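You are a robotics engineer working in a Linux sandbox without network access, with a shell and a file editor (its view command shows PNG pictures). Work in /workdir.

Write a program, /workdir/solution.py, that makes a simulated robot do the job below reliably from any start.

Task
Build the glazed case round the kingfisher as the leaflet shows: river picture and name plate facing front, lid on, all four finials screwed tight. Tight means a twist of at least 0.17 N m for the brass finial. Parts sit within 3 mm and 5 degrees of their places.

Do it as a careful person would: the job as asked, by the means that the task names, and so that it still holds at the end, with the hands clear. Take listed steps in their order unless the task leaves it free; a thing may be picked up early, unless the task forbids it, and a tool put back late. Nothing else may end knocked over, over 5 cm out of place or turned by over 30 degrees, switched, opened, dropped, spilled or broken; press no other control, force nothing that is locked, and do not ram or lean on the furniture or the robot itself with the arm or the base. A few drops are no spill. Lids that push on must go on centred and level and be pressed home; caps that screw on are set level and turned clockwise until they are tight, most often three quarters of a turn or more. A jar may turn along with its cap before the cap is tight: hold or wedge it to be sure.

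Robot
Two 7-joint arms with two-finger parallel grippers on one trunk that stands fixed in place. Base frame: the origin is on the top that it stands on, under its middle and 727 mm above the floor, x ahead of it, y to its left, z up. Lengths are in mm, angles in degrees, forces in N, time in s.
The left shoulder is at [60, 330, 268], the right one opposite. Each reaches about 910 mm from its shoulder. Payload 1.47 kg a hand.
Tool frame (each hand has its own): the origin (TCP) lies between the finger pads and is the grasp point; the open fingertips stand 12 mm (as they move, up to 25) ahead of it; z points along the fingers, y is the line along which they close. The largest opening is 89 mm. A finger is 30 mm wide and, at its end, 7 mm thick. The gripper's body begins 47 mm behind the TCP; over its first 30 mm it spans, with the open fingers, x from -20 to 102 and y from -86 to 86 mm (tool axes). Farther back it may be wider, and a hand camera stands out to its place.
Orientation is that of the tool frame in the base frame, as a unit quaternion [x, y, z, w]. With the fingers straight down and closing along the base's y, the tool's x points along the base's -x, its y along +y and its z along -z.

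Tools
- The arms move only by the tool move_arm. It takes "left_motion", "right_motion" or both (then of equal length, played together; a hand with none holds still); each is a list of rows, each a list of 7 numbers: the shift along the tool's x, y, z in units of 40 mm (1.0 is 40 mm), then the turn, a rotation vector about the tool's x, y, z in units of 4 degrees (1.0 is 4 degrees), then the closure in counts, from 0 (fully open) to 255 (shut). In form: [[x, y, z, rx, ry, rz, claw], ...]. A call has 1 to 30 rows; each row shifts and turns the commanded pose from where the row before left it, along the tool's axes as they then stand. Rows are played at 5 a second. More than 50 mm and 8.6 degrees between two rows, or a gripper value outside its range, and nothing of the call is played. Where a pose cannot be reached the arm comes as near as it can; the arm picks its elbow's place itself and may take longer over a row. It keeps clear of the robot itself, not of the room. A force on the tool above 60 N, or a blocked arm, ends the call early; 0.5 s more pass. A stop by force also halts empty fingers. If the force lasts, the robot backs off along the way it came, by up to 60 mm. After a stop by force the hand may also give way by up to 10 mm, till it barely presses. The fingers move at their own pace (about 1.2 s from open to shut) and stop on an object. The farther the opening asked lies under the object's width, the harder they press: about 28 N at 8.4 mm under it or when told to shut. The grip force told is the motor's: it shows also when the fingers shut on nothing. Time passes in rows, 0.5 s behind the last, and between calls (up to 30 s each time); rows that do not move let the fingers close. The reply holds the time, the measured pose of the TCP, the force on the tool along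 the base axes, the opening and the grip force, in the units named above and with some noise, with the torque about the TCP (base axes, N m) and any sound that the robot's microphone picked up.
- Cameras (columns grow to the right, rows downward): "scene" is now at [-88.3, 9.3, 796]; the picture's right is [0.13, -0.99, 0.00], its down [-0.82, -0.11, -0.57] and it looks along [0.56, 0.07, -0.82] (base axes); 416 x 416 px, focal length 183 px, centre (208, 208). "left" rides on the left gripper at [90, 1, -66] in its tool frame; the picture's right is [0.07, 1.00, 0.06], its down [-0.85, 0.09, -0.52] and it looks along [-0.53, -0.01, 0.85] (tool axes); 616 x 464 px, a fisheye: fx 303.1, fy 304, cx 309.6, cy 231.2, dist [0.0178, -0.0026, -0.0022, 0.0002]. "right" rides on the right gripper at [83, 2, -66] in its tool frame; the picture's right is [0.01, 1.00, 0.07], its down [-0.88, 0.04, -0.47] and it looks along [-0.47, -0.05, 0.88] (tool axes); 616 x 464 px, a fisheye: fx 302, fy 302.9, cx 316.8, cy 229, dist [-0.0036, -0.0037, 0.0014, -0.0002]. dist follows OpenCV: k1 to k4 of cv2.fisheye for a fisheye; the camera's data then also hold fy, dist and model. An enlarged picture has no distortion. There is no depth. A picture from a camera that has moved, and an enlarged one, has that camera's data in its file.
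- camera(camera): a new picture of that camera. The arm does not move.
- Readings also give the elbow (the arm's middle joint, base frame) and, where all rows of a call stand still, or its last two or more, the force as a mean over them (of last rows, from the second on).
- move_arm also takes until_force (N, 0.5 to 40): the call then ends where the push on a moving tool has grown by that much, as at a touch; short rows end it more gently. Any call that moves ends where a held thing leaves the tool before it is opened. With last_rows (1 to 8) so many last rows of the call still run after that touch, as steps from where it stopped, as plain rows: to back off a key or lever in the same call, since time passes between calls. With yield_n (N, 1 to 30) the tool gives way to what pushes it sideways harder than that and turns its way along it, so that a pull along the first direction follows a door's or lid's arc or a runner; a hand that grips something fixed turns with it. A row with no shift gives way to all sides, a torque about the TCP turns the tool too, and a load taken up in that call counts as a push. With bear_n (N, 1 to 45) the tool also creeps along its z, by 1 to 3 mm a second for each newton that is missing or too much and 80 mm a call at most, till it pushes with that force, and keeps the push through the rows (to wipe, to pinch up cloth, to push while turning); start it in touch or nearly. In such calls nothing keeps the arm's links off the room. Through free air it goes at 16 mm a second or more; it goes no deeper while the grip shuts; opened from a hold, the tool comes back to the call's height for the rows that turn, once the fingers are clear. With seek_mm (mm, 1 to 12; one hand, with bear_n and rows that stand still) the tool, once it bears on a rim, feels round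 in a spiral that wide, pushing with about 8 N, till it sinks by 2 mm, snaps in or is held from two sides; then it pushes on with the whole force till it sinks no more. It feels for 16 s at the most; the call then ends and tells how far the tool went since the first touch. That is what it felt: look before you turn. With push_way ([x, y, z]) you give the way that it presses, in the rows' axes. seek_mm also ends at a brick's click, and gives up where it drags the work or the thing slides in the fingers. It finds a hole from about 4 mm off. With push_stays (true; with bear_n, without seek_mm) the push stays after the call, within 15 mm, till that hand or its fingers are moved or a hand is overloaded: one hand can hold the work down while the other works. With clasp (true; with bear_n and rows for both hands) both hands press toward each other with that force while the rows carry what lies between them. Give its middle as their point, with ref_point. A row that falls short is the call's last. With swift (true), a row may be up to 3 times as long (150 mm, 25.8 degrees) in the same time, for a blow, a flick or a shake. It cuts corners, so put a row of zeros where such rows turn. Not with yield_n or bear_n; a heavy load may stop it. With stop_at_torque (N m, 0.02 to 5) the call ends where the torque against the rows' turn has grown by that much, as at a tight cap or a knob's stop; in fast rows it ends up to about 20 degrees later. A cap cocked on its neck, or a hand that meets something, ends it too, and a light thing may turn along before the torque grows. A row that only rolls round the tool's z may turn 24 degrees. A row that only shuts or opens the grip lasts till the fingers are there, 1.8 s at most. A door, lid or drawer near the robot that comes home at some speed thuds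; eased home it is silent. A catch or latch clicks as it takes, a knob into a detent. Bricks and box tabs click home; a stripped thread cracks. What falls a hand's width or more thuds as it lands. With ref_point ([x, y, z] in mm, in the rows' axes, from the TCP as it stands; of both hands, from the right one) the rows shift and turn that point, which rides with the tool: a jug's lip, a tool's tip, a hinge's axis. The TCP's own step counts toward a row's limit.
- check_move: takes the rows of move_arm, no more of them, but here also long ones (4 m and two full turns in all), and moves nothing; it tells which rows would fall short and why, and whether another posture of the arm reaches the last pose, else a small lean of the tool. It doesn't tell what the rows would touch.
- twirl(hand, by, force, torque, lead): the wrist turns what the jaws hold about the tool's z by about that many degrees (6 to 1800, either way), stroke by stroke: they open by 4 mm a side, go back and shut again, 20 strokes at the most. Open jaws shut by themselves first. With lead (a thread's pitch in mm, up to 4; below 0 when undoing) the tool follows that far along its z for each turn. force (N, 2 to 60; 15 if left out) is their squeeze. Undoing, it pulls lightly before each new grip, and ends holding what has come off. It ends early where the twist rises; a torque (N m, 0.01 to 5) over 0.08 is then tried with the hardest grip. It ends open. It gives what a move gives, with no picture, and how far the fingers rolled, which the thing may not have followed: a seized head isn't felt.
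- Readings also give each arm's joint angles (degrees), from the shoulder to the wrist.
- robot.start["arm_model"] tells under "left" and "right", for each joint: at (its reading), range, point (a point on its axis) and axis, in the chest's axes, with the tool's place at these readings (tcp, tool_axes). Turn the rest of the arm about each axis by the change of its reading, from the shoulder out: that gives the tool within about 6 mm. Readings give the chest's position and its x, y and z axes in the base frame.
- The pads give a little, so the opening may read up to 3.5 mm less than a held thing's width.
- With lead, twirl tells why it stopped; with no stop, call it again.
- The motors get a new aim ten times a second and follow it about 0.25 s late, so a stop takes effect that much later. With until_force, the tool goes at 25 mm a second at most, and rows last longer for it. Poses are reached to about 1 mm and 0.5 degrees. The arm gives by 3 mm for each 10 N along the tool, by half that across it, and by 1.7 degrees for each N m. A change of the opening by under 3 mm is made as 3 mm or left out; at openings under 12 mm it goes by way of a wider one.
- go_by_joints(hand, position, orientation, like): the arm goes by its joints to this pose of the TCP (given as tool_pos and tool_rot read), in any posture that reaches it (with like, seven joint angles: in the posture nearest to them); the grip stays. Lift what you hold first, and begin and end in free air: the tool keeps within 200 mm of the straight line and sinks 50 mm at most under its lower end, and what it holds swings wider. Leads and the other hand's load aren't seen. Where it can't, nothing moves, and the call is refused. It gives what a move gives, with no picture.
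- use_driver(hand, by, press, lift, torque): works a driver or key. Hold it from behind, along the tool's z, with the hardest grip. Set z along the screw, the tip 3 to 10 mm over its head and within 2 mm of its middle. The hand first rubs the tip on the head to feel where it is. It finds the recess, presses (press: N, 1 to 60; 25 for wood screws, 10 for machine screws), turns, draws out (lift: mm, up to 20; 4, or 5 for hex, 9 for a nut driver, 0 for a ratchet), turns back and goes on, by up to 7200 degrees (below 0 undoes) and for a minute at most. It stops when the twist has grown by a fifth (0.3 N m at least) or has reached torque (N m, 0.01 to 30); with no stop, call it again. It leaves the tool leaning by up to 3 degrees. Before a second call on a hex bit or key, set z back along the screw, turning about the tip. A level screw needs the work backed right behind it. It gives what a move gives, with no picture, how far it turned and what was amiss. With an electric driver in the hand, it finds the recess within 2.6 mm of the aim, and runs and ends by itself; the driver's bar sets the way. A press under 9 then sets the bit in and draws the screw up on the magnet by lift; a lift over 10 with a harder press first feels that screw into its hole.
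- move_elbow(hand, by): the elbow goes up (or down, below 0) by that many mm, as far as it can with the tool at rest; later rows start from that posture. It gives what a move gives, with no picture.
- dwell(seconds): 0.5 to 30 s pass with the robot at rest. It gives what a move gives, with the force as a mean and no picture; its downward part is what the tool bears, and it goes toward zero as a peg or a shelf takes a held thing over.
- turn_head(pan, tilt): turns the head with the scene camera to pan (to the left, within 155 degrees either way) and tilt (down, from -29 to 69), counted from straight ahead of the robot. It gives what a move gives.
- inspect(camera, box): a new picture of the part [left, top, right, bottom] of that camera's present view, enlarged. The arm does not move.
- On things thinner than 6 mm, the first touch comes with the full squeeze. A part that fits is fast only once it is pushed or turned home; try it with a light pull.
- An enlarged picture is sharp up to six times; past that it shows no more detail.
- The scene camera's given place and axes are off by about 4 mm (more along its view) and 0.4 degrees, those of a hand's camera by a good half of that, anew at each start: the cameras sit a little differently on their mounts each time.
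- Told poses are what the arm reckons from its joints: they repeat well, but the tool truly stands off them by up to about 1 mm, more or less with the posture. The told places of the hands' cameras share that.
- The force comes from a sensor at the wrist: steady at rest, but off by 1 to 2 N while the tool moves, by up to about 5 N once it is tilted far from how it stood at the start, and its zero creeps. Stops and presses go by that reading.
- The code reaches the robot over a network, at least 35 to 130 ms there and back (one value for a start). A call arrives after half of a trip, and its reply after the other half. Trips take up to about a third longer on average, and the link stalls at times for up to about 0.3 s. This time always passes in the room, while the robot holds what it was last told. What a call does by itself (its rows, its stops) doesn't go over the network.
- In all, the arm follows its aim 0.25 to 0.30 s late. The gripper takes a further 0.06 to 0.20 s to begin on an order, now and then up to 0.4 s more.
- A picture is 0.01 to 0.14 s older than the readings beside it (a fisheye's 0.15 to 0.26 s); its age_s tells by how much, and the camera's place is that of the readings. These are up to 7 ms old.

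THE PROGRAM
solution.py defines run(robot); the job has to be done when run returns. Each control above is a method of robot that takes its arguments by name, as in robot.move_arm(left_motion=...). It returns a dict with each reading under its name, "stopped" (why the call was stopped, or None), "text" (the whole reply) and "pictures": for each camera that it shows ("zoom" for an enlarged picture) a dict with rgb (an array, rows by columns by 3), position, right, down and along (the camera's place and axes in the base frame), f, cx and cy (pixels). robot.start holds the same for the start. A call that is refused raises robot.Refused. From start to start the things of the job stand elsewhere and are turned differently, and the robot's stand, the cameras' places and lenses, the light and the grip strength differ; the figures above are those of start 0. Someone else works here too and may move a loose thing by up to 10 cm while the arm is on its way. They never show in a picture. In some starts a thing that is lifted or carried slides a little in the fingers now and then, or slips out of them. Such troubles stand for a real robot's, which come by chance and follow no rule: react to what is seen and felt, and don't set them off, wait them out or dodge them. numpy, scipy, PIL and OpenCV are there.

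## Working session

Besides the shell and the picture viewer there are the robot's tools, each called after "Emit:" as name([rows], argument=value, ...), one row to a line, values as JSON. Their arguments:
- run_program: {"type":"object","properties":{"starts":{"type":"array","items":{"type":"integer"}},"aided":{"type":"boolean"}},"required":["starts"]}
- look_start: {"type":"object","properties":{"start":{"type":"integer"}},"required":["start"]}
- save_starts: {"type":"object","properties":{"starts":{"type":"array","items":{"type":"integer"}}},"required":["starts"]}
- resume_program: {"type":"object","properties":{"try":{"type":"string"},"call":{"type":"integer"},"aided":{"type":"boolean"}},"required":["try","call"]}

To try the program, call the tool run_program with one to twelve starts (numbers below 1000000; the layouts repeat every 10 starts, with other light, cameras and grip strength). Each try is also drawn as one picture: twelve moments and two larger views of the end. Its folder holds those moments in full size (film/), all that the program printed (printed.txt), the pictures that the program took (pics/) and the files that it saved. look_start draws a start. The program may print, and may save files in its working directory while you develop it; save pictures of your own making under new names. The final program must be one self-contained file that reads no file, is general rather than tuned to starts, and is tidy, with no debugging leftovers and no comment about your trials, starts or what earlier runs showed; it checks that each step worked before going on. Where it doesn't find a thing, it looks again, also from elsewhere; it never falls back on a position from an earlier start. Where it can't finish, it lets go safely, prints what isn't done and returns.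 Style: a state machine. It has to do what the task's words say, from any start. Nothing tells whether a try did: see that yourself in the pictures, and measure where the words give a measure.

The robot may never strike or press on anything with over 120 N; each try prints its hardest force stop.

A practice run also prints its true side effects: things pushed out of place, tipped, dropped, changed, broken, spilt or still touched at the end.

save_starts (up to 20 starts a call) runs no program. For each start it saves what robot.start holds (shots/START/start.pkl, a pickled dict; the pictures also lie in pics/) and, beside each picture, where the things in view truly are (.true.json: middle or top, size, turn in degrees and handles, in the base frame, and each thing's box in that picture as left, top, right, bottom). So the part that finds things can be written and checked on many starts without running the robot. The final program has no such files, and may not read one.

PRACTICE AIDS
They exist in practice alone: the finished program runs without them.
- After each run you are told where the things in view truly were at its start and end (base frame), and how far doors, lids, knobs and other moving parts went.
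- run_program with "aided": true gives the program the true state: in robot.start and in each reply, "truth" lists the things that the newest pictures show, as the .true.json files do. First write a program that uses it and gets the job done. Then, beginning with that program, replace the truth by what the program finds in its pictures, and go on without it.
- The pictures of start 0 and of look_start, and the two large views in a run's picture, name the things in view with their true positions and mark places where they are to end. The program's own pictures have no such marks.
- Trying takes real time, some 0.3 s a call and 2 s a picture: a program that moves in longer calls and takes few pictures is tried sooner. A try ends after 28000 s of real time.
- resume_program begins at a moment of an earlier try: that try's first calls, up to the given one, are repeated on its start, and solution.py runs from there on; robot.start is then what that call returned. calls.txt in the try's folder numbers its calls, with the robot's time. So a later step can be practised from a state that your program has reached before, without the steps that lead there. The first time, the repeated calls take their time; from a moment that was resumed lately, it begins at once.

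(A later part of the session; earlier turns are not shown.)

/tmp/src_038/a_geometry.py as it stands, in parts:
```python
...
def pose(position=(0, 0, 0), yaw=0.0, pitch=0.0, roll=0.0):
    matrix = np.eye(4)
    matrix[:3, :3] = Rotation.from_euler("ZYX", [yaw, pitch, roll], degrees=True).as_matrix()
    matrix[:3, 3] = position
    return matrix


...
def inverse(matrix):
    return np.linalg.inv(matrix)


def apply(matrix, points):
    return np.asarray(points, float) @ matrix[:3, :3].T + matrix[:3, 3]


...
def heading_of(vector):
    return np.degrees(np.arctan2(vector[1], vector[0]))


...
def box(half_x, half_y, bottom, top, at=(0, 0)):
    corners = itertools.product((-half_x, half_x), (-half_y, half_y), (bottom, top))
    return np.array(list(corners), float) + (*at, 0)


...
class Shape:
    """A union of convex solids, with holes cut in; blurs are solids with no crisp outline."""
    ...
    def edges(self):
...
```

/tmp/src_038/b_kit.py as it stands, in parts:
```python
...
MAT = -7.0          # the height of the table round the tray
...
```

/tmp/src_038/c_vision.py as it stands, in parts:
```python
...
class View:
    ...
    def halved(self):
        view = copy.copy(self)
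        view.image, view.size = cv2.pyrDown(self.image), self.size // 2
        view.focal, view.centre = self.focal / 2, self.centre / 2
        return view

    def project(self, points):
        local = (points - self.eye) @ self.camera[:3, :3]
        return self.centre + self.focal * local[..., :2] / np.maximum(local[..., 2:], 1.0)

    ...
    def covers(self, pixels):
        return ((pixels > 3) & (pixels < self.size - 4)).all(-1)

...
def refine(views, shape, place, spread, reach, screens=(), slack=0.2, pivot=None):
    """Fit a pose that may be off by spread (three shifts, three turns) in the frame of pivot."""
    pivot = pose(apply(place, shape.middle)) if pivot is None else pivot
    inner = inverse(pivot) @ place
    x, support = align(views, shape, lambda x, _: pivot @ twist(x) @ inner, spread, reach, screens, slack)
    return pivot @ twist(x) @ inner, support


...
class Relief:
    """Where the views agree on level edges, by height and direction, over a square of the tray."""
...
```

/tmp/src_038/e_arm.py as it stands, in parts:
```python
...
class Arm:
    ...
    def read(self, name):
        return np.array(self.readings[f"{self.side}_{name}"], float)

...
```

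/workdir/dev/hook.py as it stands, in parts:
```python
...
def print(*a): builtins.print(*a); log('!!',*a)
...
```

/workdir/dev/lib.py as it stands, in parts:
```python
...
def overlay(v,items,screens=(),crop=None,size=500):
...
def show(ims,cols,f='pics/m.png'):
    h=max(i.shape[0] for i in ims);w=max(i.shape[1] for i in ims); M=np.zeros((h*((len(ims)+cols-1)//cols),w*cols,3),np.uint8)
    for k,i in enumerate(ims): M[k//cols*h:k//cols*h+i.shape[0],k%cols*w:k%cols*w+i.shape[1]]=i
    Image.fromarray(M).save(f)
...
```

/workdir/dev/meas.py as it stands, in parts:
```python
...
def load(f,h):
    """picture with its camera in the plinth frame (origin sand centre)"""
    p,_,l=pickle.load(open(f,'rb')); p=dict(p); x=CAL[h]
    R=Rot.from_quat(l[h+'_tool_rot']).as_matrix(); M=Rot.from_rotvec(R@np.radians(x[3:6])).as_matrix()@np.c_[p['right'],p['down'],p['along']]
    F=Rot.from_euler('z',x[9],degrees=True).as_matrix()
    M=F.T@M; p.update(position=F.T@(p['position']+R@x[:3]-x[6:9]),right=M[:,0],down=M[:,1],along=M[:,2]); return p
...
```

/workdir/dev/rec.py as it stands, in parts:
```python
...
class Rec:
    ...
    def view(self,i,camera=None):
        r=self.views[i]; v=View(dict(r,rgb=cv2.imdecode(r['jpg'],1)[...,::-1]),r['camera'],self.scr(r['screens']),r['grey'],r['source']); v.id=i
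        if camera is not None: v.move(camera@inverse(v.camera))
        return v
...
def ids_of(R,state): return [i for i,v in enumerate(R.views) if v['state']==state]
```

```bash
cd /workdir && ls runs | tail -30; python - <<'E'
import glob,json
for f in sorted(glob.glob('shots/*/pics/*scene.true.json'))[:14]:
    T=json.load(open(f)); T=T['things'] if isinstance(T,dict) else T
    print(f.split('/')[1],[ {k:v for k,v in t.items() if k!='box'} for t in T if 'leaf' in t['name'] or 'plinth' in t['name']])
E
df -h /workdir | tail -1; cat src/e_arm.py
```

```text
028_start112
028_start116
028_start119
029_start102
029_start106
029_start107
029_start109
029_start112
029_start119
029_start120
029_start121
030_start112
031_start112
032_start112
033_start112
034_start112
035_start112
036_start112
037_start100
037_start101
037_start102
037_start112
038_start122
038_start123
038_start125
038_start126
038_start127
038_start128
038_start129
038_start130
0 [{'name': 'case plinth', 'centre': [525.0, 31.0, 88.0], 'size': [201.0, 149.0, 173.0], 'yaw': 58.0, 'tilt': 0, 'foot_top_z': [1.0, 175.0]}]
1 [{'name': 'case plinth', 'centre': [451.0, -5.0, 92.0], 'size': [207.0, 153.0, 178.0], 'yaw': 37.0, 'tilt': 0, 'foot_top_z': [3.0, 181.0]}]
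10 [{'name': 'case plinth', 'centre': [525.0, 31.0, 88.0], 'size': [201.0, 149.0, 173.0], 'yaw': 58.0, 'tilt': 0, 'foot_top_z': [1.0, 175.0]}]
11 [{'name': 'case plinth', 'centre': [451.0, -5.0, 92.0], 'size': [207.0, 153.0, 178.0], 'yaw': 37.0, 'tilt': 0, 'foot_top_z': [3.0, 181.0]}]
12 [{'name': 'case plinth', 'centre': [535.0, -4.0, 88.0], 'size': [201.0, 149.0, 173.0], 'yaw': 54.0, 'tilt': 0, 'foot_top_z': [1.0, 175.0]}]
13 [{'name': 'case plinth', 'centre': [456.0, 20.0, 88.0], 'size': [207.0, 153.0, 178.0], 'yaw': 39.0, 'tilt': 0, 'foot_top_z': [-1.0, 177.0]}]
15 [{'name': 'case plinth', 'centre': [436.0, 48.0, 91.0], 'size': [201.0, 149.0, 173.0], 'yaw': 46.0, 'tilt': 0, 'foot_top_z': [4.0, 177.0]}]
16 [{'name': 'case plinth', 'centre': [442.0, -10.0, 89.0], 'size': [201.0, 149.0, 173.0], 'yaw': 39.0, 'tilt': 0, 'foot_top_z': [2.0, 175.0]}]
17 [{'name': 'case plinth', 'centre': [445.0, 30.0, 90.0], 'size': [200.0, 148.0, 172.0], 'yaw': 44.0, 'tilt': 0, 'foot_top_z': [4.0, 176.0]}]
18 [{'name': 'case plinth', 'centre': [466.0, 7.0, 87.0], 'size': [199.0, 148.0, 172.0], 'yaw': 48.0, 'tilt': 0, 'foot_top_z': [2.0, 173.0]}]
19 [{'name': 'case plinth', 'centre': [538.0, 124.0, 87.0], 'size': [201.0, 149.0, 173.0], 'yaw': 76.0, 'tilt': 0, 'foot_top_z': [0.0, 173.0]}]
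2 [{'name': 'case plinth', 'centre': [535.0, -4.0, 88.0], 'size': [201.0, 149.0, 173.0], 'yaw': 54.0, 'tilt': 0, 'foot_top_z': [1.0, 175.0]}]
3 [{'name': 'case plinth', 'centre': [456.0, 20.0, 88.0], 'size': [207.0, 153.0, 178.0], 'yaw': 39.0, 'tilt': 0, 'foot_top_z': [-1.0, 177.0]}]
5 [{'name': 'case plinth', 'centre': [436.0, 48.0, 91.0], 'size': [201.0, 149.0, 173.0], 'yaw': 46.0, 'tilt': 0, 'foot_top_z': [4.0, 177.0]}]
/dev/vda        252G   26G   56G  32% /
# ---------------------------------------------------------------------------------- the robot

WIDEST = 88.9


class Setback(Exception):
    """A step did not work."""


class Blocked(Setback):
    """An arm cannot go the way that was planned."""


class Lost(Setback):
    """A part is nowhere to be seen."""


def fingertip(opening):
    """How far ahead of the TCP the fingers end; they swing on links."""
    return np.sqrt(55 ** 2 - (opening / 2 - 9) ** 2) - 30.4


@lru_cache(maxsize=None)
def hand_shape(opening):
    """The gripper and its camera in the tool frame."""
    pad, tip = opening / 2, fingertip(opening)

    def slab(*rows):
        return np.array([(sign * x, y, z) for x, ys, z in rows for y in ys for sign in (-1, 1)])

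    finger = [
        slab((12, (pad, pad + 7), tip), (15, (pad, pad + 7), tip - 3), (15, (pad, pad + 7), tip - 43)),
        slab((9, (pad, pad + 13), tip - 7), (9, (pad, pad + 13), tip - 43)),
        slab((17, (pad + 5, pad + 19), tip - 39), (17, (12,), -76), (13, (pad + 35,), tip - 58),
             (13, (59 + 0.3 * opening,), -70), (13, (50,), -100)),
    ]
    body = [
        slab((20, (-30, 30), -47), (25, (-50, 50), -77), (38, (-52, 52), -100), (38, (-52, 52), -150)),
        box(14, 25, -120, -85, (-43, 0)),
        box(18, 15, -85, -48, (86, 1)),
        box(37, 15, -150, -85, (67, 1)),
        lathe((45, -150), (45, -250), sides=8),
    ]
    return Shape(finger + [solid * (1, -1, 1) for solid in finger] + body)


def camera_pose(picture):
    matrix = pose(picture["position"])
    axes = np.column_stack([picture["right"], picture["down"], picture["along"]])
    matrix[:3, :3] = Rotation.from_matrix(axes).as_matrix()
    return matrix


def numbers(values):
    return [float(value) for value in values]


class Chain:
    """The joints of one arm."""

    STRAIGHTEST = 40    # of the elbow
    INWARD = 10         # the left shoulder would brush the leaflet beside it if it turned farther out

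    def __init__(self, model, chest):
        self.zero, self.range = np.array(model["at"]), np.array(model["range"])
        self.points, self.axes = np.array(model["point"]) + chest, unit(np.array(model["axis"]))
        self.tool = pose(np.array(model["tcp"]) + chest)
        self.tool[:3, :3] = np.transpose(model["tool_axes"])
        self.shoulder = self.points[0]

    def forward(self, joints):
        """The tool's pose, and a point and the axis of each joint."""
        turn, shift, points, axes = np.eye(3), np.zeros(3), [], []
        for point, axis, angle in zip(self.points, self.axes, np.radians(joints - self.zero)):
            points.append(turn @ point + shift)
            axes.append(turn @ axis)
            turn = turn @ cv2.Rodrigues(axis * angle)[0]
            shift = points[-1] - turn @ point
        moved = np.eye(4)
        moved[:3, :3], moved[:3, 3] = turn, shift
        return moved @ self.tool, np.array(points), np.array(axes)

    def solve(self, target, margin=3.0):
        """Joint angles, elbow up and off their limits, that reach the target; or None."""
        joints = np.array([heading_of(target[:3, 3] - self.shoulder) * self.axes[0, 2], 10, 0, 100, 0, 70, 0])
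        tool, _, axes = self.forward(joints)
        x, wanted = tool[:3, 1], target[:3, 1]
        joints[6] = np.degrees(np.arctan2(np.cross(x, wanted) @ axes[6], x @ wanted))
        joints = self.converge(joints, target, fixed=2)
        if joints is not None and self.shoulder[1] > 0 and joints[0] < self.INWARD:
            joints[[0, 2]] = self.INWARD, joints[0] - self.INWARD
            joints = self.converge(joints, target, fixed=0)
        if joints is None or joints[3] < self.STRAIGHTEST:
            return None
        return joints if ((joints > self.range[:, 0] + margin) & (joints < self.range[:, 1] - margin)).all() else None

    def converge(self, joints, target, fixed):
        """Move all joints but one till the tool is at the target."""
        free = np.arange(7) != fixed
        for _ in range(30):
            tool, points, axes = self.forward(joints)
            miss = np.r_[target[:3, 3] - tool[:3, 3], 200 * cv2.Rodrigues(target[:3, :3] @ tool[:3, :3].T)[0][:, 0]]
            if length(miss) < 0.3:
                return (joints + 177) % 360 - 177
            jacobian = np.r_[np.cross(axes, tool[:3, 3] - points).T, 200 * axes.T][:, free]
            step = jacobian.T @ np.linalg.solve(jacobian @ jacobian.T + 25 * np.eye(6), miss)
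            joints[free] += np.degrees(step) * min(1, 0.4 / np.abs(step).max())
        return None


class Arm:
    """One arm with its gripper and camera. aim is the pose that it was last told to take."""

    def __init__(self, robot, side, readings):
        self.robot, self.side, self.readings = robot, side, readings
        self.chain = Chain(readings["arm_model"][side], np.array(readings["chest position"]))
        self.sign = np.sign(self.chain.shoulder[1])
        self.bias, self.correction, self.grey = np.zeros(3), np.eye(4), np.zeros(2)
        picture = readings["pictures"][side]
        self.lens = picture["f"], np.array([picture["cx"], picture["cy"]]), np.array(picture["rgb"].shape[1::-1])
        self.mount = inverse(self.tool) @ camera_pose(picture)
        self.aim, self.opening = self.tool, WIDEST
        self.moved = False
        self.other = None

    def read(self, name):
        return np.array(self.readings[f"{self.side}_{name}"], float)

    @property
    def tool(self):
        matrix = pose(self.read("tool_pos") + self.bias)
        matrix[:3, :3] = Rotation.from_quat(self.read("tool_rot")).as_matrix()
        return matrix

    @property
    def width(self):
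        return float(self.read("width"))

    @property
    def holding(self):
        return self.opening == 0 and self.width > 1.0

    def outward(self, point):
        """The heading from the shoulder to a point."""
        return heading_of(point - self.chain.shoulder)

    def call(self, control, **arguments):
        """Work a control; returns why it was stopped, or None."""
        held = self.holding
        try:
            reply = getattr(self.robot, control)(**arguments)
        except self.robot.Refused as refusal:
            raise Blocked(f"{control} was refused: {refusal}") from refusal
        self.readings.update(reply)
        self.moved = control not in ("dwell", "inspect")
        if held and not self.holding and "left the tool" in reply["text"]:
            self.aim = self.tool
            raise Setback("the part slipped out of the fingers")
        return reply["stopped"]

    def play(self, rows, **options):
        claw = 255 * (1 - self.opening / WIDEST)
        return self.call("move_arm", **{f"{self.side}_motion": [numbers([*row, claw]) for row in rows]}, **options)

    def grip(self, opening):
        if opening != self.opening:
            self.opening = min(opening, WIDEST)
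            self.play([np.zeros(6)])

    def glide(self, target, speed=150.0, touch=None):
        """Go straight to the target. With touch (N), returns whether something was met on the way."""
        start = self.aim
        shift, turn = target[:3, 3] - start[:3, 3], turn_between(start, target)
        count = int(np.clip(np.ceil(max(5 * length(shift) / speed, length(turn) / 6)), 1, 30))
        rows = [np.r_[shift @ (start @ twist(np.r_[0, 0, 0, turn * k / count]))[:3, :3] / 40, turn / 4] / count
                for k in range(count)]
        stopped = self.play(rows, **({"until_force": touch} if touch else {}))
        if not stopped:
            self.aim = target
        elif touch and "as much as was asked" in stopped:
            share = np.clip((self.tool[:3, 3] - start[:3, 3]) @ shift / max(shift @ shift, 1e-6), 0, 1)
            self.aim = shifted(start @ twist(np.r_[0, 0, 0, turn * share]), shift * share)
        else:
            self.aim = self.tool
            raise Setback(stopped)
        if length(self.tool[:3, 3] - self.aim[:3, 3]) > 5 + length(self.read("ft_force")):
            self.aim = self.tool
            raise Blocked("the arm fell short")
        return bool(stopped)

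    def trim(self, target):
        """Make up for the joints' friction till the tool stands right over the target."""
        for _ in range(4):
            miss = (target[:3, 3] - self.tool[:3, 3]) * (1, 1, 0)
            if length(miss) < 0.45 or length((self.aim - target)[:2, 3]) > 2:
                return
            self.glide(shifted(self.aim, 0.6 * miss))

    def twirl(self, by):
        """Turn a finial on its thread; returns whether it got tight. The fingers end open."""
        self.opening = WIDEST
        stopped = self.call("twirl", hand=self.side, by=by, lead=PITCH if by > 0 else -PITCH, force=20,
                            torque=TIGHT if by > 0 else 2 * TIGHT)
        self.aim, self.opening = self.tool, self.width
        return "torque asked for" in (stopped or "")

    def raised(self, tool, height):
        tool = at_height(tool, height)
        return self.stretched(tool, apply(tool, FINGERTIP * UP))

    def rise(self, height):
        if self.aim[2, 3] < height - 1:
            self.glide(self.raised(self.aim, height))

    def swing(self, target, load=(FINGERTIP * UP,), splits=2):
        """Go through free air by the joints, elbow up.

        It goes in stages where the load (tool frame) would dip, and takes a part straight there if it finds no way.
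        """
        joints = self.chain.solve(target)
        if joints is None:
            raise Blocked("a pose is out of reach")
        halfway = self.chain.forward((self.read("joint angles") + joints) / 2)[0]
        first, middle, last = (apply(tool, load)[:, 2].min() for tool in (self.aim, halfway, target))
        dip = max(min(first, last) - middle, 0)
        halfway = self.raised(halfway, halfway[2, 3] + dip)
        can_split = splits and self.chain.solve(halfway) is not None
        if dip < 8 or not can_split:
            with contextlib.suppress(*([Blocked] if can_split or self.holding else [])):
                return self.turn_joints(target, joints)
        if not can_split:
            return self.glide(target)
        self.swing(halfway, load, splits - 1)
        return self.swing(target, load, splits - 1)

    def turn_joints(self, target, joints):
        stopped = self.call("go_by_joints", hand=self.side, position=numbers(target[:3, 3] - self.bias),
                            orientation=numbers(Rotation.from_matrix(target[:3, :3]).as_quat()), like=numbers(joints))
        self.aim = self.tool if stopped else target
        if stopped:
            raise Setback(stopped)

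    def stretched(self, tool, pivot):
        """The tool pose, leaned outward about the pivot no more than the arm needs to reach it."""
        frame = pose(pivot, self.outward(pivot))
        leaned = (frame @ pose(pitch=-lean) @ inverse(frame) @ tool for lean in range(0, 25, 6))
        return next((option for option in leaned if self.chain.solve(option) is not None), tool)

    def park(self):
        """Go to a place high up on the arm's own side."""
        place = self.chain.shoulder + (330, 110 * self.sign, 110)
        if length(self.aim[:3, 3] - place) > 5:
            self.swing(fingers_down(place, self.outward(place)))

    def bones(self, joints):
        """Points along the forearm and the hand."""
        tool, points, _ = self.chain.forward(joints)
        line = [points[3], points[5], apply(tool, 20 * UP), apply(tool, self.mount[:3, 3])]
        return np.vstack([np.linspace(a, b, 8) for a, b in zip(line, line[1:])])

    def vantage(self, point, heading, slant, distance):
        """The tool pose from which the camera sees the point, slant off the vertical toward heading."""
        tool = fingers_down((0, 0, 0), heading, 22 - slant)
        eye = point + distance * pose(yaw=heading, pitch=slant)[:3, 2]
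        return shifted(tool, eye - apply(tool, self.mount[:3, 3]))

    def orbit(self, point, count, slants, distance, floor):
        """So many poses that look at the point from as different sides as the arm can reach above floor."""
        poses = [self.vantage(point, self.outward(point) + turn, slant, distance)
                 for turn in range(-150, 151, 30) for slant in slants]
        poses = [tool for tool in poses if tool[2, 3] > floor and self.chain.solve(tool) is not None]
        marks = np.array([apply(tool, [self.mount[:3, 3], (0, 0, -150), (0, 100, 0)]).ravel() for tool in poses])
        chosen = [0] if poses else []
        while 0 < len(chosen) < min(count, len(poses)):
            chosen.append(length(marks[:, None] - marks[chosen]).min(1).argmax())
        return [poses[k] for k in chosen]

    def tour(self, poses, points, fine=False):
        """Pictures of the points from those of the poses that the arm gets to."""
        views, backward = [], bool(self.read("joint angles")[6] > 0)
        for tool in sorted(poses, key=lambda tool: self.chain.solve(tool)[6], reverse=backward):
            with contextlib.suppress(Setback):
                self.swing(tool)
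                views.append(self.look(points, fine=fine))
        self.park()
        return views

    def look(self, points, margin=6.0, fine=False):
        """An enlarged picture that takes in the points, and margin round them; a fine one is made of nine."""
        if self.moved:
            self.call("dwell", seconds=0.6)
        focal, centre, size = self.lens
        local = apply(inverse(self.tool @ self.mount), points)
        pixels = centre + focal * unit(local[:, :2]) * np.arctan2(length(local[:, :2]), local[:, 2])[:, None]
        rim = (focal * margin / length(local))[:, None]
        low, high = np.clip([(pixels - rim).min(0), (pixels + rim).max(0)], centre - 200, centre + (200, 170))
        half = np.clip((high - low).max() / 2, 52, 170)
        middle = np.clip((low + high) / 2, half, size - half)
        picture = self.enlarge(middle, half)
        if fine:
            steps = np.array(list(itertools.product((-0.64, 0, 0.64), repeat=2)))
            picture = stitch(picture, [self.enlarge(middle + half * step, 0.36 * half) for step in steps])
        hands = [(hand_shape(round(arm.width)), arm.tool) for arm in (self, self.other)]
        return View(picture, shifted(camera_pose(picture), self.bias) @ self.correction, hands, self.grey, self.side)

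    def enlarge(self, middle, half):
        self.call("inspect", camera=self.side, box=[int(edge) for edge in np.r_[middle - half, middle + half]])
        return self.readings["pictures"]["zoom"]
```

```bash
cd /workdir && cat > dev/easel_look.py <<'E'
exec(open('dev/rec.py').read())
ims=[]
for n in sys.argv[1:]:
    R=Rec(n); V=[R.view(i).halved() for i in ids_of(R,'survey')[:4]]
    ims+=[overlay(v,[],size=380) for v in V]
show(ims,4)
E
python dev/easel_look.py 038_start122 038_start125 038_start129
```

```text
(no output)
```

View /workdir/pics/m.png

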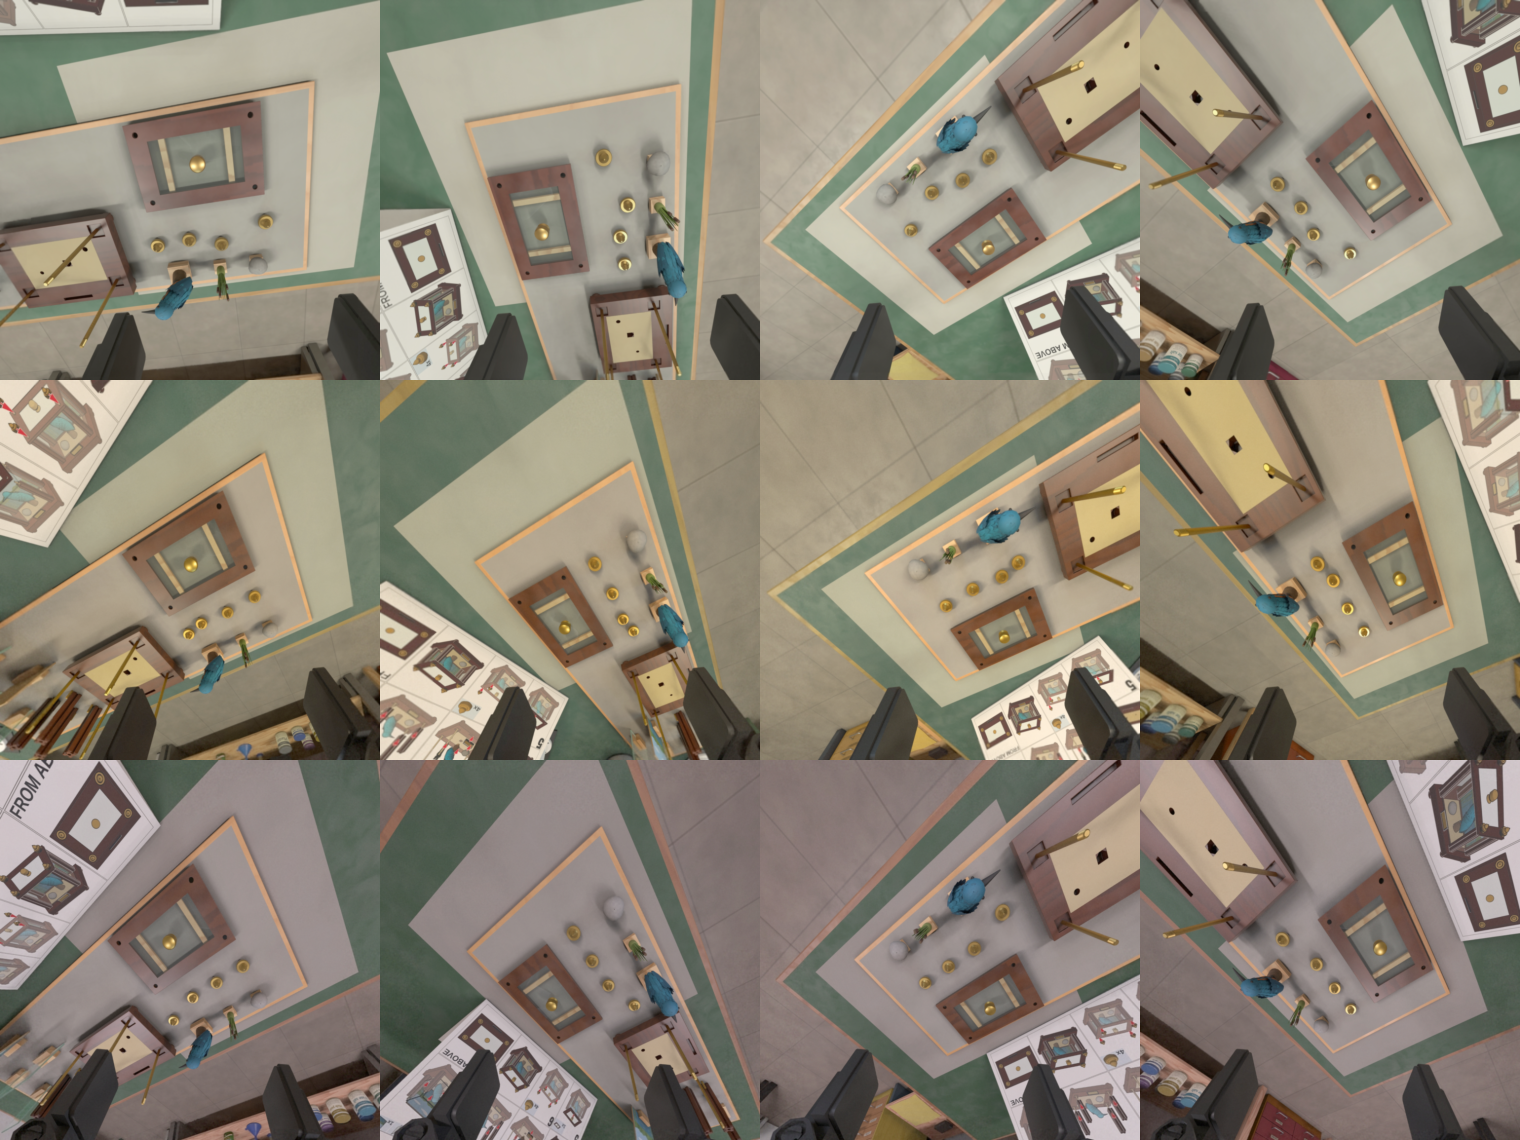

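```bash
cd /workdir && cat src/a_geometry.py | sed -n 75,210p; cat > dev/easel_corners.py <<'E'
exec(open('dev/rec.py').read())
for n in sys.argv[1:]:
    R=Rec(n); C=R.snaps[0]['case']; V=[R.view(i) for i in ids_of(R,'survey')[:4]]; t0=time.time()
    F=inverse(C)@Relief(V,R.snaps[0]['trays'][0],220).corners
    F=F[(F[:,1,3]>205)&(np.abs(F[:,2,1])<.8)]
    F=F[np.argsort(-F[:,0,3]+F[:,2,3])]
    print(n,len(F),'%.1fs'%(time.time()-t0))
    for f in F[:4]: nrm=f[:3,1]*np.sign(f[2,1]); print('   ',f[:3,3].round(),'yaw %.1f slope %.1f'%(heading_of(nrm)+90,np.degrees(np.arccos(nrm[2]))))
E
python dev/easel_corners.py 038_start130 029_start121 038_start122 038_start123 038_start125 038_start126 038_start127 038_start128 038_start129
```

```text
    return np.array([np.cos(np.radians(heading)), np.sin(np.radians(heading)), 0.0])


def length(vectors):
    return np.linalg.norm(vectors, axis=-1)


def unit(vectors):
    return vectors / np.maximum(length(vectors), 1e-9)[..., None]


def turn_between(a, b):
    """The rotation vector, in the axes of pose a, that turns it into pose b."""
    return Rotation.from_matrix(a[:3, :3].T @ b[:3, :3]).as_rotvec(degrees=True)


def tilt_of(matrix):
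    return np.degrees(np.arccos(np.clip(matrix[2, 2], -1, 1)))


def box(half_x, half_y, bottom, top, at=(0, 0)):
    corners = itertools.product((-half_x, half_x), (-half_y, half_y), (bottom, top))
    return np.array(list(corners), float) + (*at, 0)


def lathe(*profile, at=(0, 0), sides=24):
    """The corners of a round solid, from (radius, height) pairs."""
    ring = np.array([direction(360 * k / sides) for k in range(sides)])
    return np.vstack([ring * radius + (*at, z) for radius, z in profile])


def egg(centre, half, pitch=0.0):
    ball = lathe(*[direction(a)[:2] for a in range(-80, 81, 20)], sides=18)
    return apply(pose(centre, 0, pitch), ball * half)


def hull_edges(hull, spacing=3.0):
    """Samples of a convex solid's edges: rows of point, tangent and the two faces' normals."""
    rows = []
    for face, (corners, neighbours) in enumerate(zip(hull.simplices, hull.neighbors)):
        for opposite, other in enumerate(neighbours):
            normals = hull.equations[[face, other], :3]
            if other > face and normals[0] @ normals[1] < 0.9999:
                a, b = hull.points[np.delete(corners, opposite)]
                count = int(np.ceil(length(b - a) / spacing))
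                rows += [[a + (b - a) * (k + 0.5) / count, b - a, *normals] for k in range(count)]
    rows = np.array(rows)
    rows[:, 1] = unit(rows[:, 1])
    return rows


def hull_planes(hull):
    return np.unique(hull.equations.round(5), axis=0)


def hull_skin(hull, spacing=6.0):
    """Points all over a convex solid's faces."""
    points = []
    for a, b, c in hull.points[hull.simplices]:
        count = int(np.ceil(max(length(b - a), length(c - a), length(c - b)) / spacing))
        u, v = np.triu_indices(count + 1)
        points.append(a + np.outer(v - u, b - a) / count + np.outer(u, c - a) / count)
    points = np.vstack([hull.points] + points)
    return points[np.unique((2 * points / spacing).round(), axis=0, return_index=True)[1]]


def outside(planes, points):
    """How far the points lie outside each of the planes."""
    return points @ planes[:, :3].T + planes[:, 3]


def rim_of(shape, count):
    """So many points on each edge of an upright sheet, in their order round it."""
    corners = shape.high * np.array([(-1, 0, 0), (1, 0, 0), (1, 0, 1), (-1, 0, 1)])
    return np.vstack([np.linspace(a, b, count, endpoint=False) for a, b in zip(corners, np.roll(corners, -1, 0))])


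class Shape:
    """A union of convex solids, with holes cut in; blurs are solids with no crisp outline."""

    def __init__(self, solids, cuts=(), blurs=(), scale=1.0, clear=False):
        self.solids, self.cuts, self.blurs = (
            [ConvexHull(np.asarray(points) * scale) for points in group] for group in (solids, cuts, blurs))
        self.clear = clear
        self.planes = [hull_planes(hull) for hull in self.solids + self.blurs]
        self.corners = np.vstack([hull.points for hull in self.solids + self.blurs])
        self.low, self.high = self.corners.min(0), self.corners.max(0)
        self.middle = (self.low + self.high) / 2

    @cached_property
    def skin(self):
        return np.vstack([hull_skin(hull) for hull in self.solids + self.blurs])

    @cached_property
    def edges(self):
        edges = np.vstack([hull_edges(hull) for hull in self.solids])
        for cut in self.cuts:
            edges = edges[outside(hull_planes(cut), edges[:, 0]).max(1) > 0.01]
        for cut, planes in itertools.product(self.cuts, self.planes):
            rim = hull_edges(cut)
            gaps = outside(planes, rim[:, 0])
            rim[:, 2] = rim[:, 3] = planes[gaps.argmax(1), :3]
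            on_one_face = (gaps.max(1) < 0.01) & ((gaps > -0.01).sum(1) == 1)
            edges = np.vstack([edges, rim[on_one_face]])
        return edges[self.gap(edges[:, 0]) > -0.05]

    def bottom(self, place):
        """The height of its lowest point in that pose."""
        return apply(place, self.corners)[:, 2].min()

    def gap(self, points):
        """About how far the points lie from the shape; below zero inside it."""
        return np.min([outside(planes, points).max(1) for planes in self.planes], axis=0)

    def hides(self, points, eye, grow=-0.1):
        """Which of the points the shape, grown by so much, hides from the eye."""
        hidden = np.zeros(len(points), bool)
        for planes in self.planes:
            start, end = outside(planes, points) - grow, outside(planes, eye) - grow
            if not self.clear and end.max() > 0:
                crossing = start / np.where(start == end, 1e-9, start - end)
                enter = np.where(start > end, crossing, 0).max(1)
                leave = np.where(start < end, crossing, 1).min(1)
                hidden |= np.maximum(enter, 0) < np.minimum(leave, 1)
        return hidden

    def outline(self, eye):
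        """Points and tangents of the edges that show from the eye."""
        facing = ((eye - self.edges[:, :1]) * self.edges[:, 2:]).sum(2) > 0
        bend = (self.edges[:, 2] * self.edges[:, 3]).sum(1)
        crisp = (bend < 0.75) & (not self.clear) | (bend > 0.9999)
        edges = self.edges[(facing[:, 0] != facing[:, 1]) | (facing[:, 0] & crisp)]
        edges = edges[~self.hides(edges[:, 0], eye)]
        return edges[:, 0], edges[:, 1]


038_start130 1445 0.7s
    [387. 297. -15.] yaw 8.9 slope 57.3
    [387. 297. -15.] yaw 8.9 slope 57.3
    [385. 278. -11.] yaw 2.3 slope 59.5
    [385. 278. -11.] yaw 2.3 slope 59.5
029_start121 1012 0.8s
    [405. 254.  -9.] yaw 4.1 slope 60.2
    [405. 258.   0.] yaw 4.4 slope 60.8
    [405. 258.   0.] yaw 4.4 slope 60.8
    [395. 254.   6.] yaw 2.4 slope 60.1
038_start122 436 0.5s
    [305. 273. -14.] yaw -8.4 slope 57.0
    [305. 273. -14.] yaw -8.4 slope 57.0
    [305. 273. -11.] yaw -8.1 slope 64.0
    [305. 273. -11.] yaw -8.1 slope 64.0
038_start123 128 0.5s
    [326. 324.   3.] yaw 9.5 slope 59.7
    [326. 324.   3.] yaw 9.5 slope 59.7
    [325. 324.   4.] yaw 7.5 slope 59.8
    [325. 324.   4.] yaw 7.5 slope 59.8
038_start125 1386 1.0s
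    [368. 382.   9.] yaw 12.7 slope 54.0
    [368. 382.   9.] yaw 12.7 slope 54.0
    [357. 334.  25.] yaw 16.0 slope 62.1
    [369. 349.  39.] yaw 12.9 slope 60.2
038_start126 345 0.5s
    [442. 242.  -7.] yaw -4.3 slope 60.4
    [442. 242.  -7.] yaw -4.3 slope 60.4
    [442. 241.  -7.] yaw -9.6 slope 60.5
    [442. 241.  -7.] yaw -9.6 slope 60.5
038_start127 541 0.6s
    [441. 292. -10.] yaw 1.6 slope 60.3
    [441. 292. -10.] yaw 1.6 slope 60.3
    [441. 292.  -9.] yaw 1.6 slope 64.3
    [441. 292.  -9.] yaw 1.6 slope 64.3
038_start128 350 0.6s
    [441. 264.  -8.] yaw 2.2 slope 59.3
    [441. 264.  -8.] yaw 2.2 slope 59.3
    [439. 262.  -1.] yaw 10.6 slope 60.1
    [439. 262.  -1.] yaw 10.6 slope 60.1
038_start129 1462 0.9s
    [335. 247. -15.] yaw 2.4 slope 60.7
    [335. 247. -15.] yaw 2.4 slope 60.7
    [335. 250. -11.] yaw 5.3 slope 60.7
    [335. 250. -11.] yaw 5.3 slope 60.7
```

```bash
cd /workdir && cat > dev/easel_test.py <<'E'
exec(open('dev/rec.py').read())
E=Shape([apply(pose(roll=-30), box(230, 2, 0, 305, (-230, 2)))])
ims=[]
for n in sys.argv[1:]:
    R=Rec(n); C=R.snaps[0]['case']; V=[R.view(i).halved() for i in ids_of(R,'survey')[:4]]; t0=time.time()
    G=[C@pose((x,y,MAT),yaw) for x in(310,370,430) for y in(245,280,315,350) for yaw in(-8,0,8)]
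    fits=[refine(V,E,g,(40,20,.1,.1,.1,6),30,slack=2.5,pivot=g) for g in G]
    fits=sorted(fits,key=lambda f:-np.nan_to_num(f[1]))
    print(n[-3:],[(round(float(q),2),*(inverse(C)@P)[:2,3].round().astype(int).tolist(),round(heading_of((inverse(C)@P)[:,0]))) for P,q in fits[:6]],'%.1fs'%(time.time()-t0),flush=True)
    ims.append(overlay(max(V,key=lambda v:v.covers(v.project(apply(fits[0][0],E.edges[:,0]))).sum()),[(E,fits[0][0])],size=400))
show(ims,3)
E
python dev/easel_test.py 038_start130 029_start121 038_start122 038_start123 038_start125 038_start126 038_start127 038_start128 038_start129
```

```text
130 [(0.95, 387, 290, 8), (0.93, 379, 295, 8), (0.92, 377, 286, 6), (0.9, 376, 277, 5), (0.88, 424, 295, 8), (0.88, 424, 279, 4)] 2.1s
121 [(0.9, 395, 254, 1), (0.89, 407, 258, 2), (0.88, 296, 252, 2), (0.88, 295, 251, 1), (0.86, 296, 252, 2), (0.86, 394, 251, -1)] 2.3s
122 [(0.97, 294, 268, -8), (0.97, 294, 268, -8), (0.96, 293, 268, -10), (0.93, 302, 279, -4), (0.91, 301, 282, -5), (0.83, 297, 264, 0)] 2.0s
123 [(0.92, 426, 342, 12), (0.85, 436, 342, 10), (0.83, 329, 325, 12), (0.81, 348, 325, 11), (0.81, 410, 268, 1), (0.8, 417, 268, 1)] 1.9s
125 [(0.81, 452, 345, 14), (0.76, 355, 321, 13), (0.71, 398, 198, 1), (0.71, 421, 263, 0), (0.71, 421, 263, 0), (0.71, 422, 264, 0)] 2.1s
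126 [(0.96, 443, 243, -6), (0.94, 437, 253, -4), (0.93, 434, 245, -6), (0.92, 333, 254, -6), (0.9, 333, 258, -7), (0.84, 439, 257, -2)] 1.8s
127 [(0.89, 432, 295, 2), (0.88, 441, 306, 3), (0.85, 330, 291, 0), (0.85, 440, 294, -1), (0.84, 334, 298, 3), (0.81, 329, 288, -2)] 2.1s
128 [(0.93, 414, 228, -5), (0.9, 422, 238, -2), (0.89, 314, 236, -5), (0.89, 315, 238, -4), (0.89, 314, 236, -5), (0.88, 416, 235, -5)] 1.8s
129 [(0.95, 331, 245, 2), (0.93, 322, 250, 2), (0.92, 322, 244, 2), (0.92, 321, 244, 1), (0.83, 319, 242, -1), (0.83, 446, 249, 1)] 2.3s
```

View /workdir/pics/m.png

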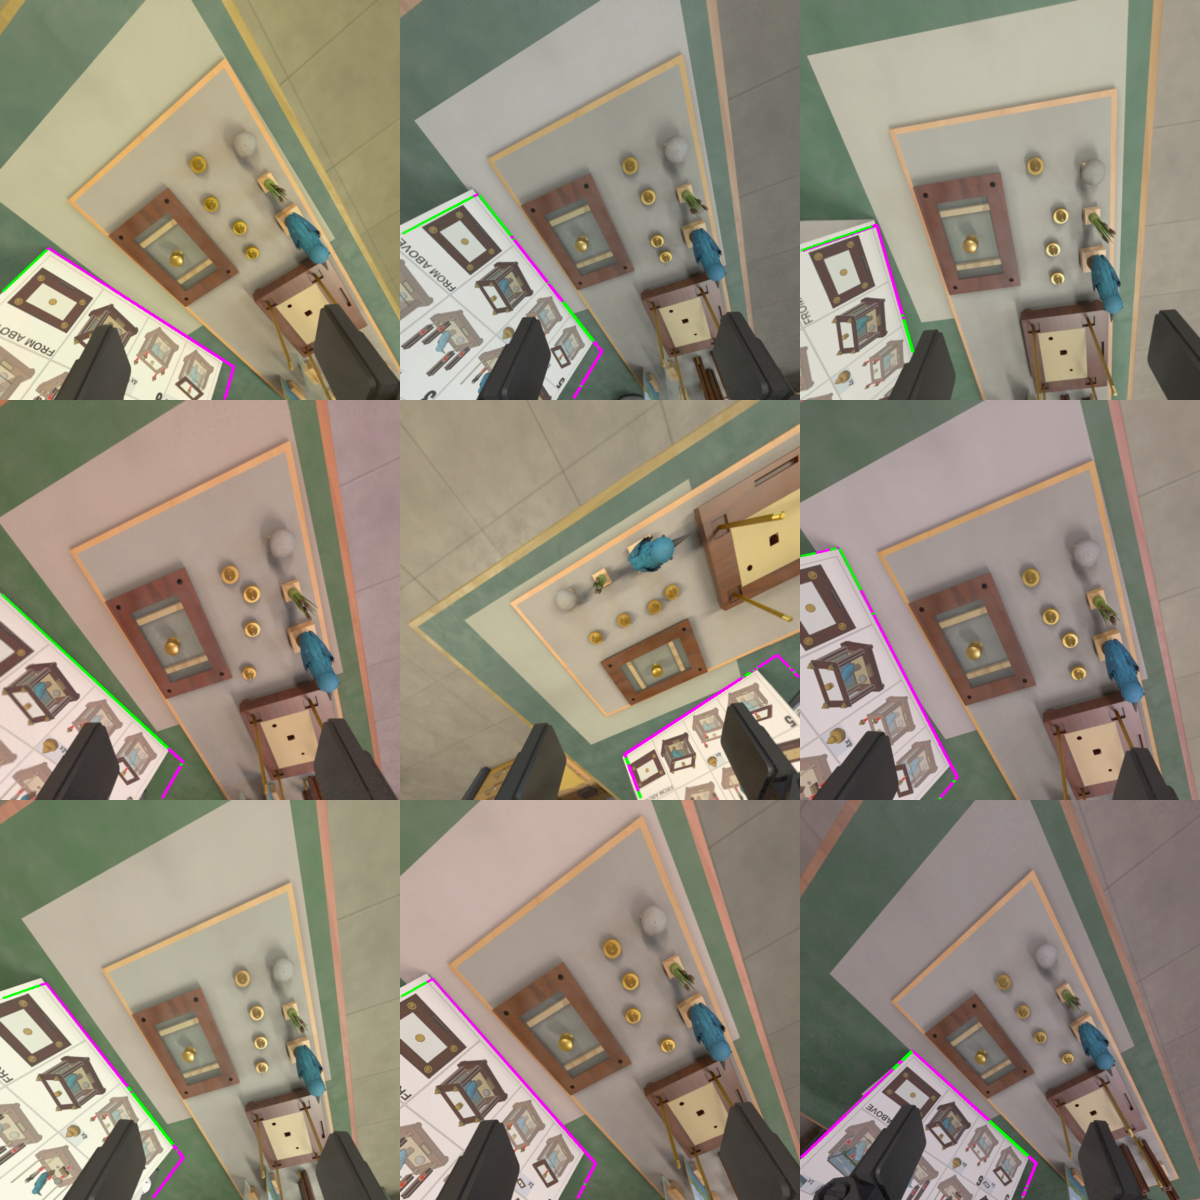

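```bash
cd /workdir && sed -i 's/box(230, 2, 0, 305, (-230, 2))/box(218, 2, 0, 305, (-218, 2))/; s/slack=2.5/slack=1.0/' dev/easel_test.py && python dev/easel_test.py 038_start130 029_start121 038_start122 038_start123 038_start125 038_start126 038_start127 038_start128 038_start129
```

```text
130 [(0.95, 387, 291, 8), (0.88, 377, 296, 8), (0.88, 412, 294, 8), (0.87, 412, 294, 8), (0.73, 377, 286, 6), (0.72, 374, 276, 4)] 1.6s
121 [(0.86, 397, 255, 2), (0.85, 295, 253, 2), (0.85, 295, 253, 2), (0.81, 430, 257, 2), (0.79, 297, 253, 2), (0.74, 294, 251, -1)] 1.6s
122 [(0.98, 294, 269, -8), (0.97, 294, 269, -8), (0.97, 294, 269, -8), (0.78, 296, 264, 0), (0.77, 296, 264, 0), (0.76, 417, 264, 0)] 1.6s
123 [(0.94, 450, 348, 12), (0.84, 328, 323, 12), (0.83, 459, 270, 2), (0.81, 452, 269, 2), (0.81, 440, 356, 11), (0.77, 348, 327, 12)] 1.5s
125 [(0.77, 435, 343, 14), (0.66, 422, 263, 0), (0.66, 422, 263, 0), (0.65, 422, 263, 0), (0.63, 327, 315, 14), (0.57, 354, 319, 12)] 1.7s
126 [(0.93, 443, 243, -6), (0.91, 434, 244, -6), (0.89, 332, 253, -6), (0.85, 334, 263, -6), (0.8, 353, 251, -6), (0.79, 354, 252, -6)] 1.4s
127 [(0.89, 433, 296, 2), (0.85, 329, 293, 2), (0.81, 411, 295, 2), (0.74, 428, 263, 0), (0.74, 428, 263, 0), (0.74, 351, 293, 2)] 1.6s
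128 [(0.92, 414, 227, -5), (0.87, 314, 235, -5), (0.86, 314, 236, -5), (0.81, 427, 234, -5), (0.79, 315, 239, -3), (0.74, 421, 238, -2)] 1.4s
129 [(0.88, 322, 245, 2), (0.87, 322, 245, 2), (0.87, 331, 245, 2), (0.81, 457, 250, 2), (0.75, 322, 252, 3), (0.74, 320, 243, 0)] 1.7s
```

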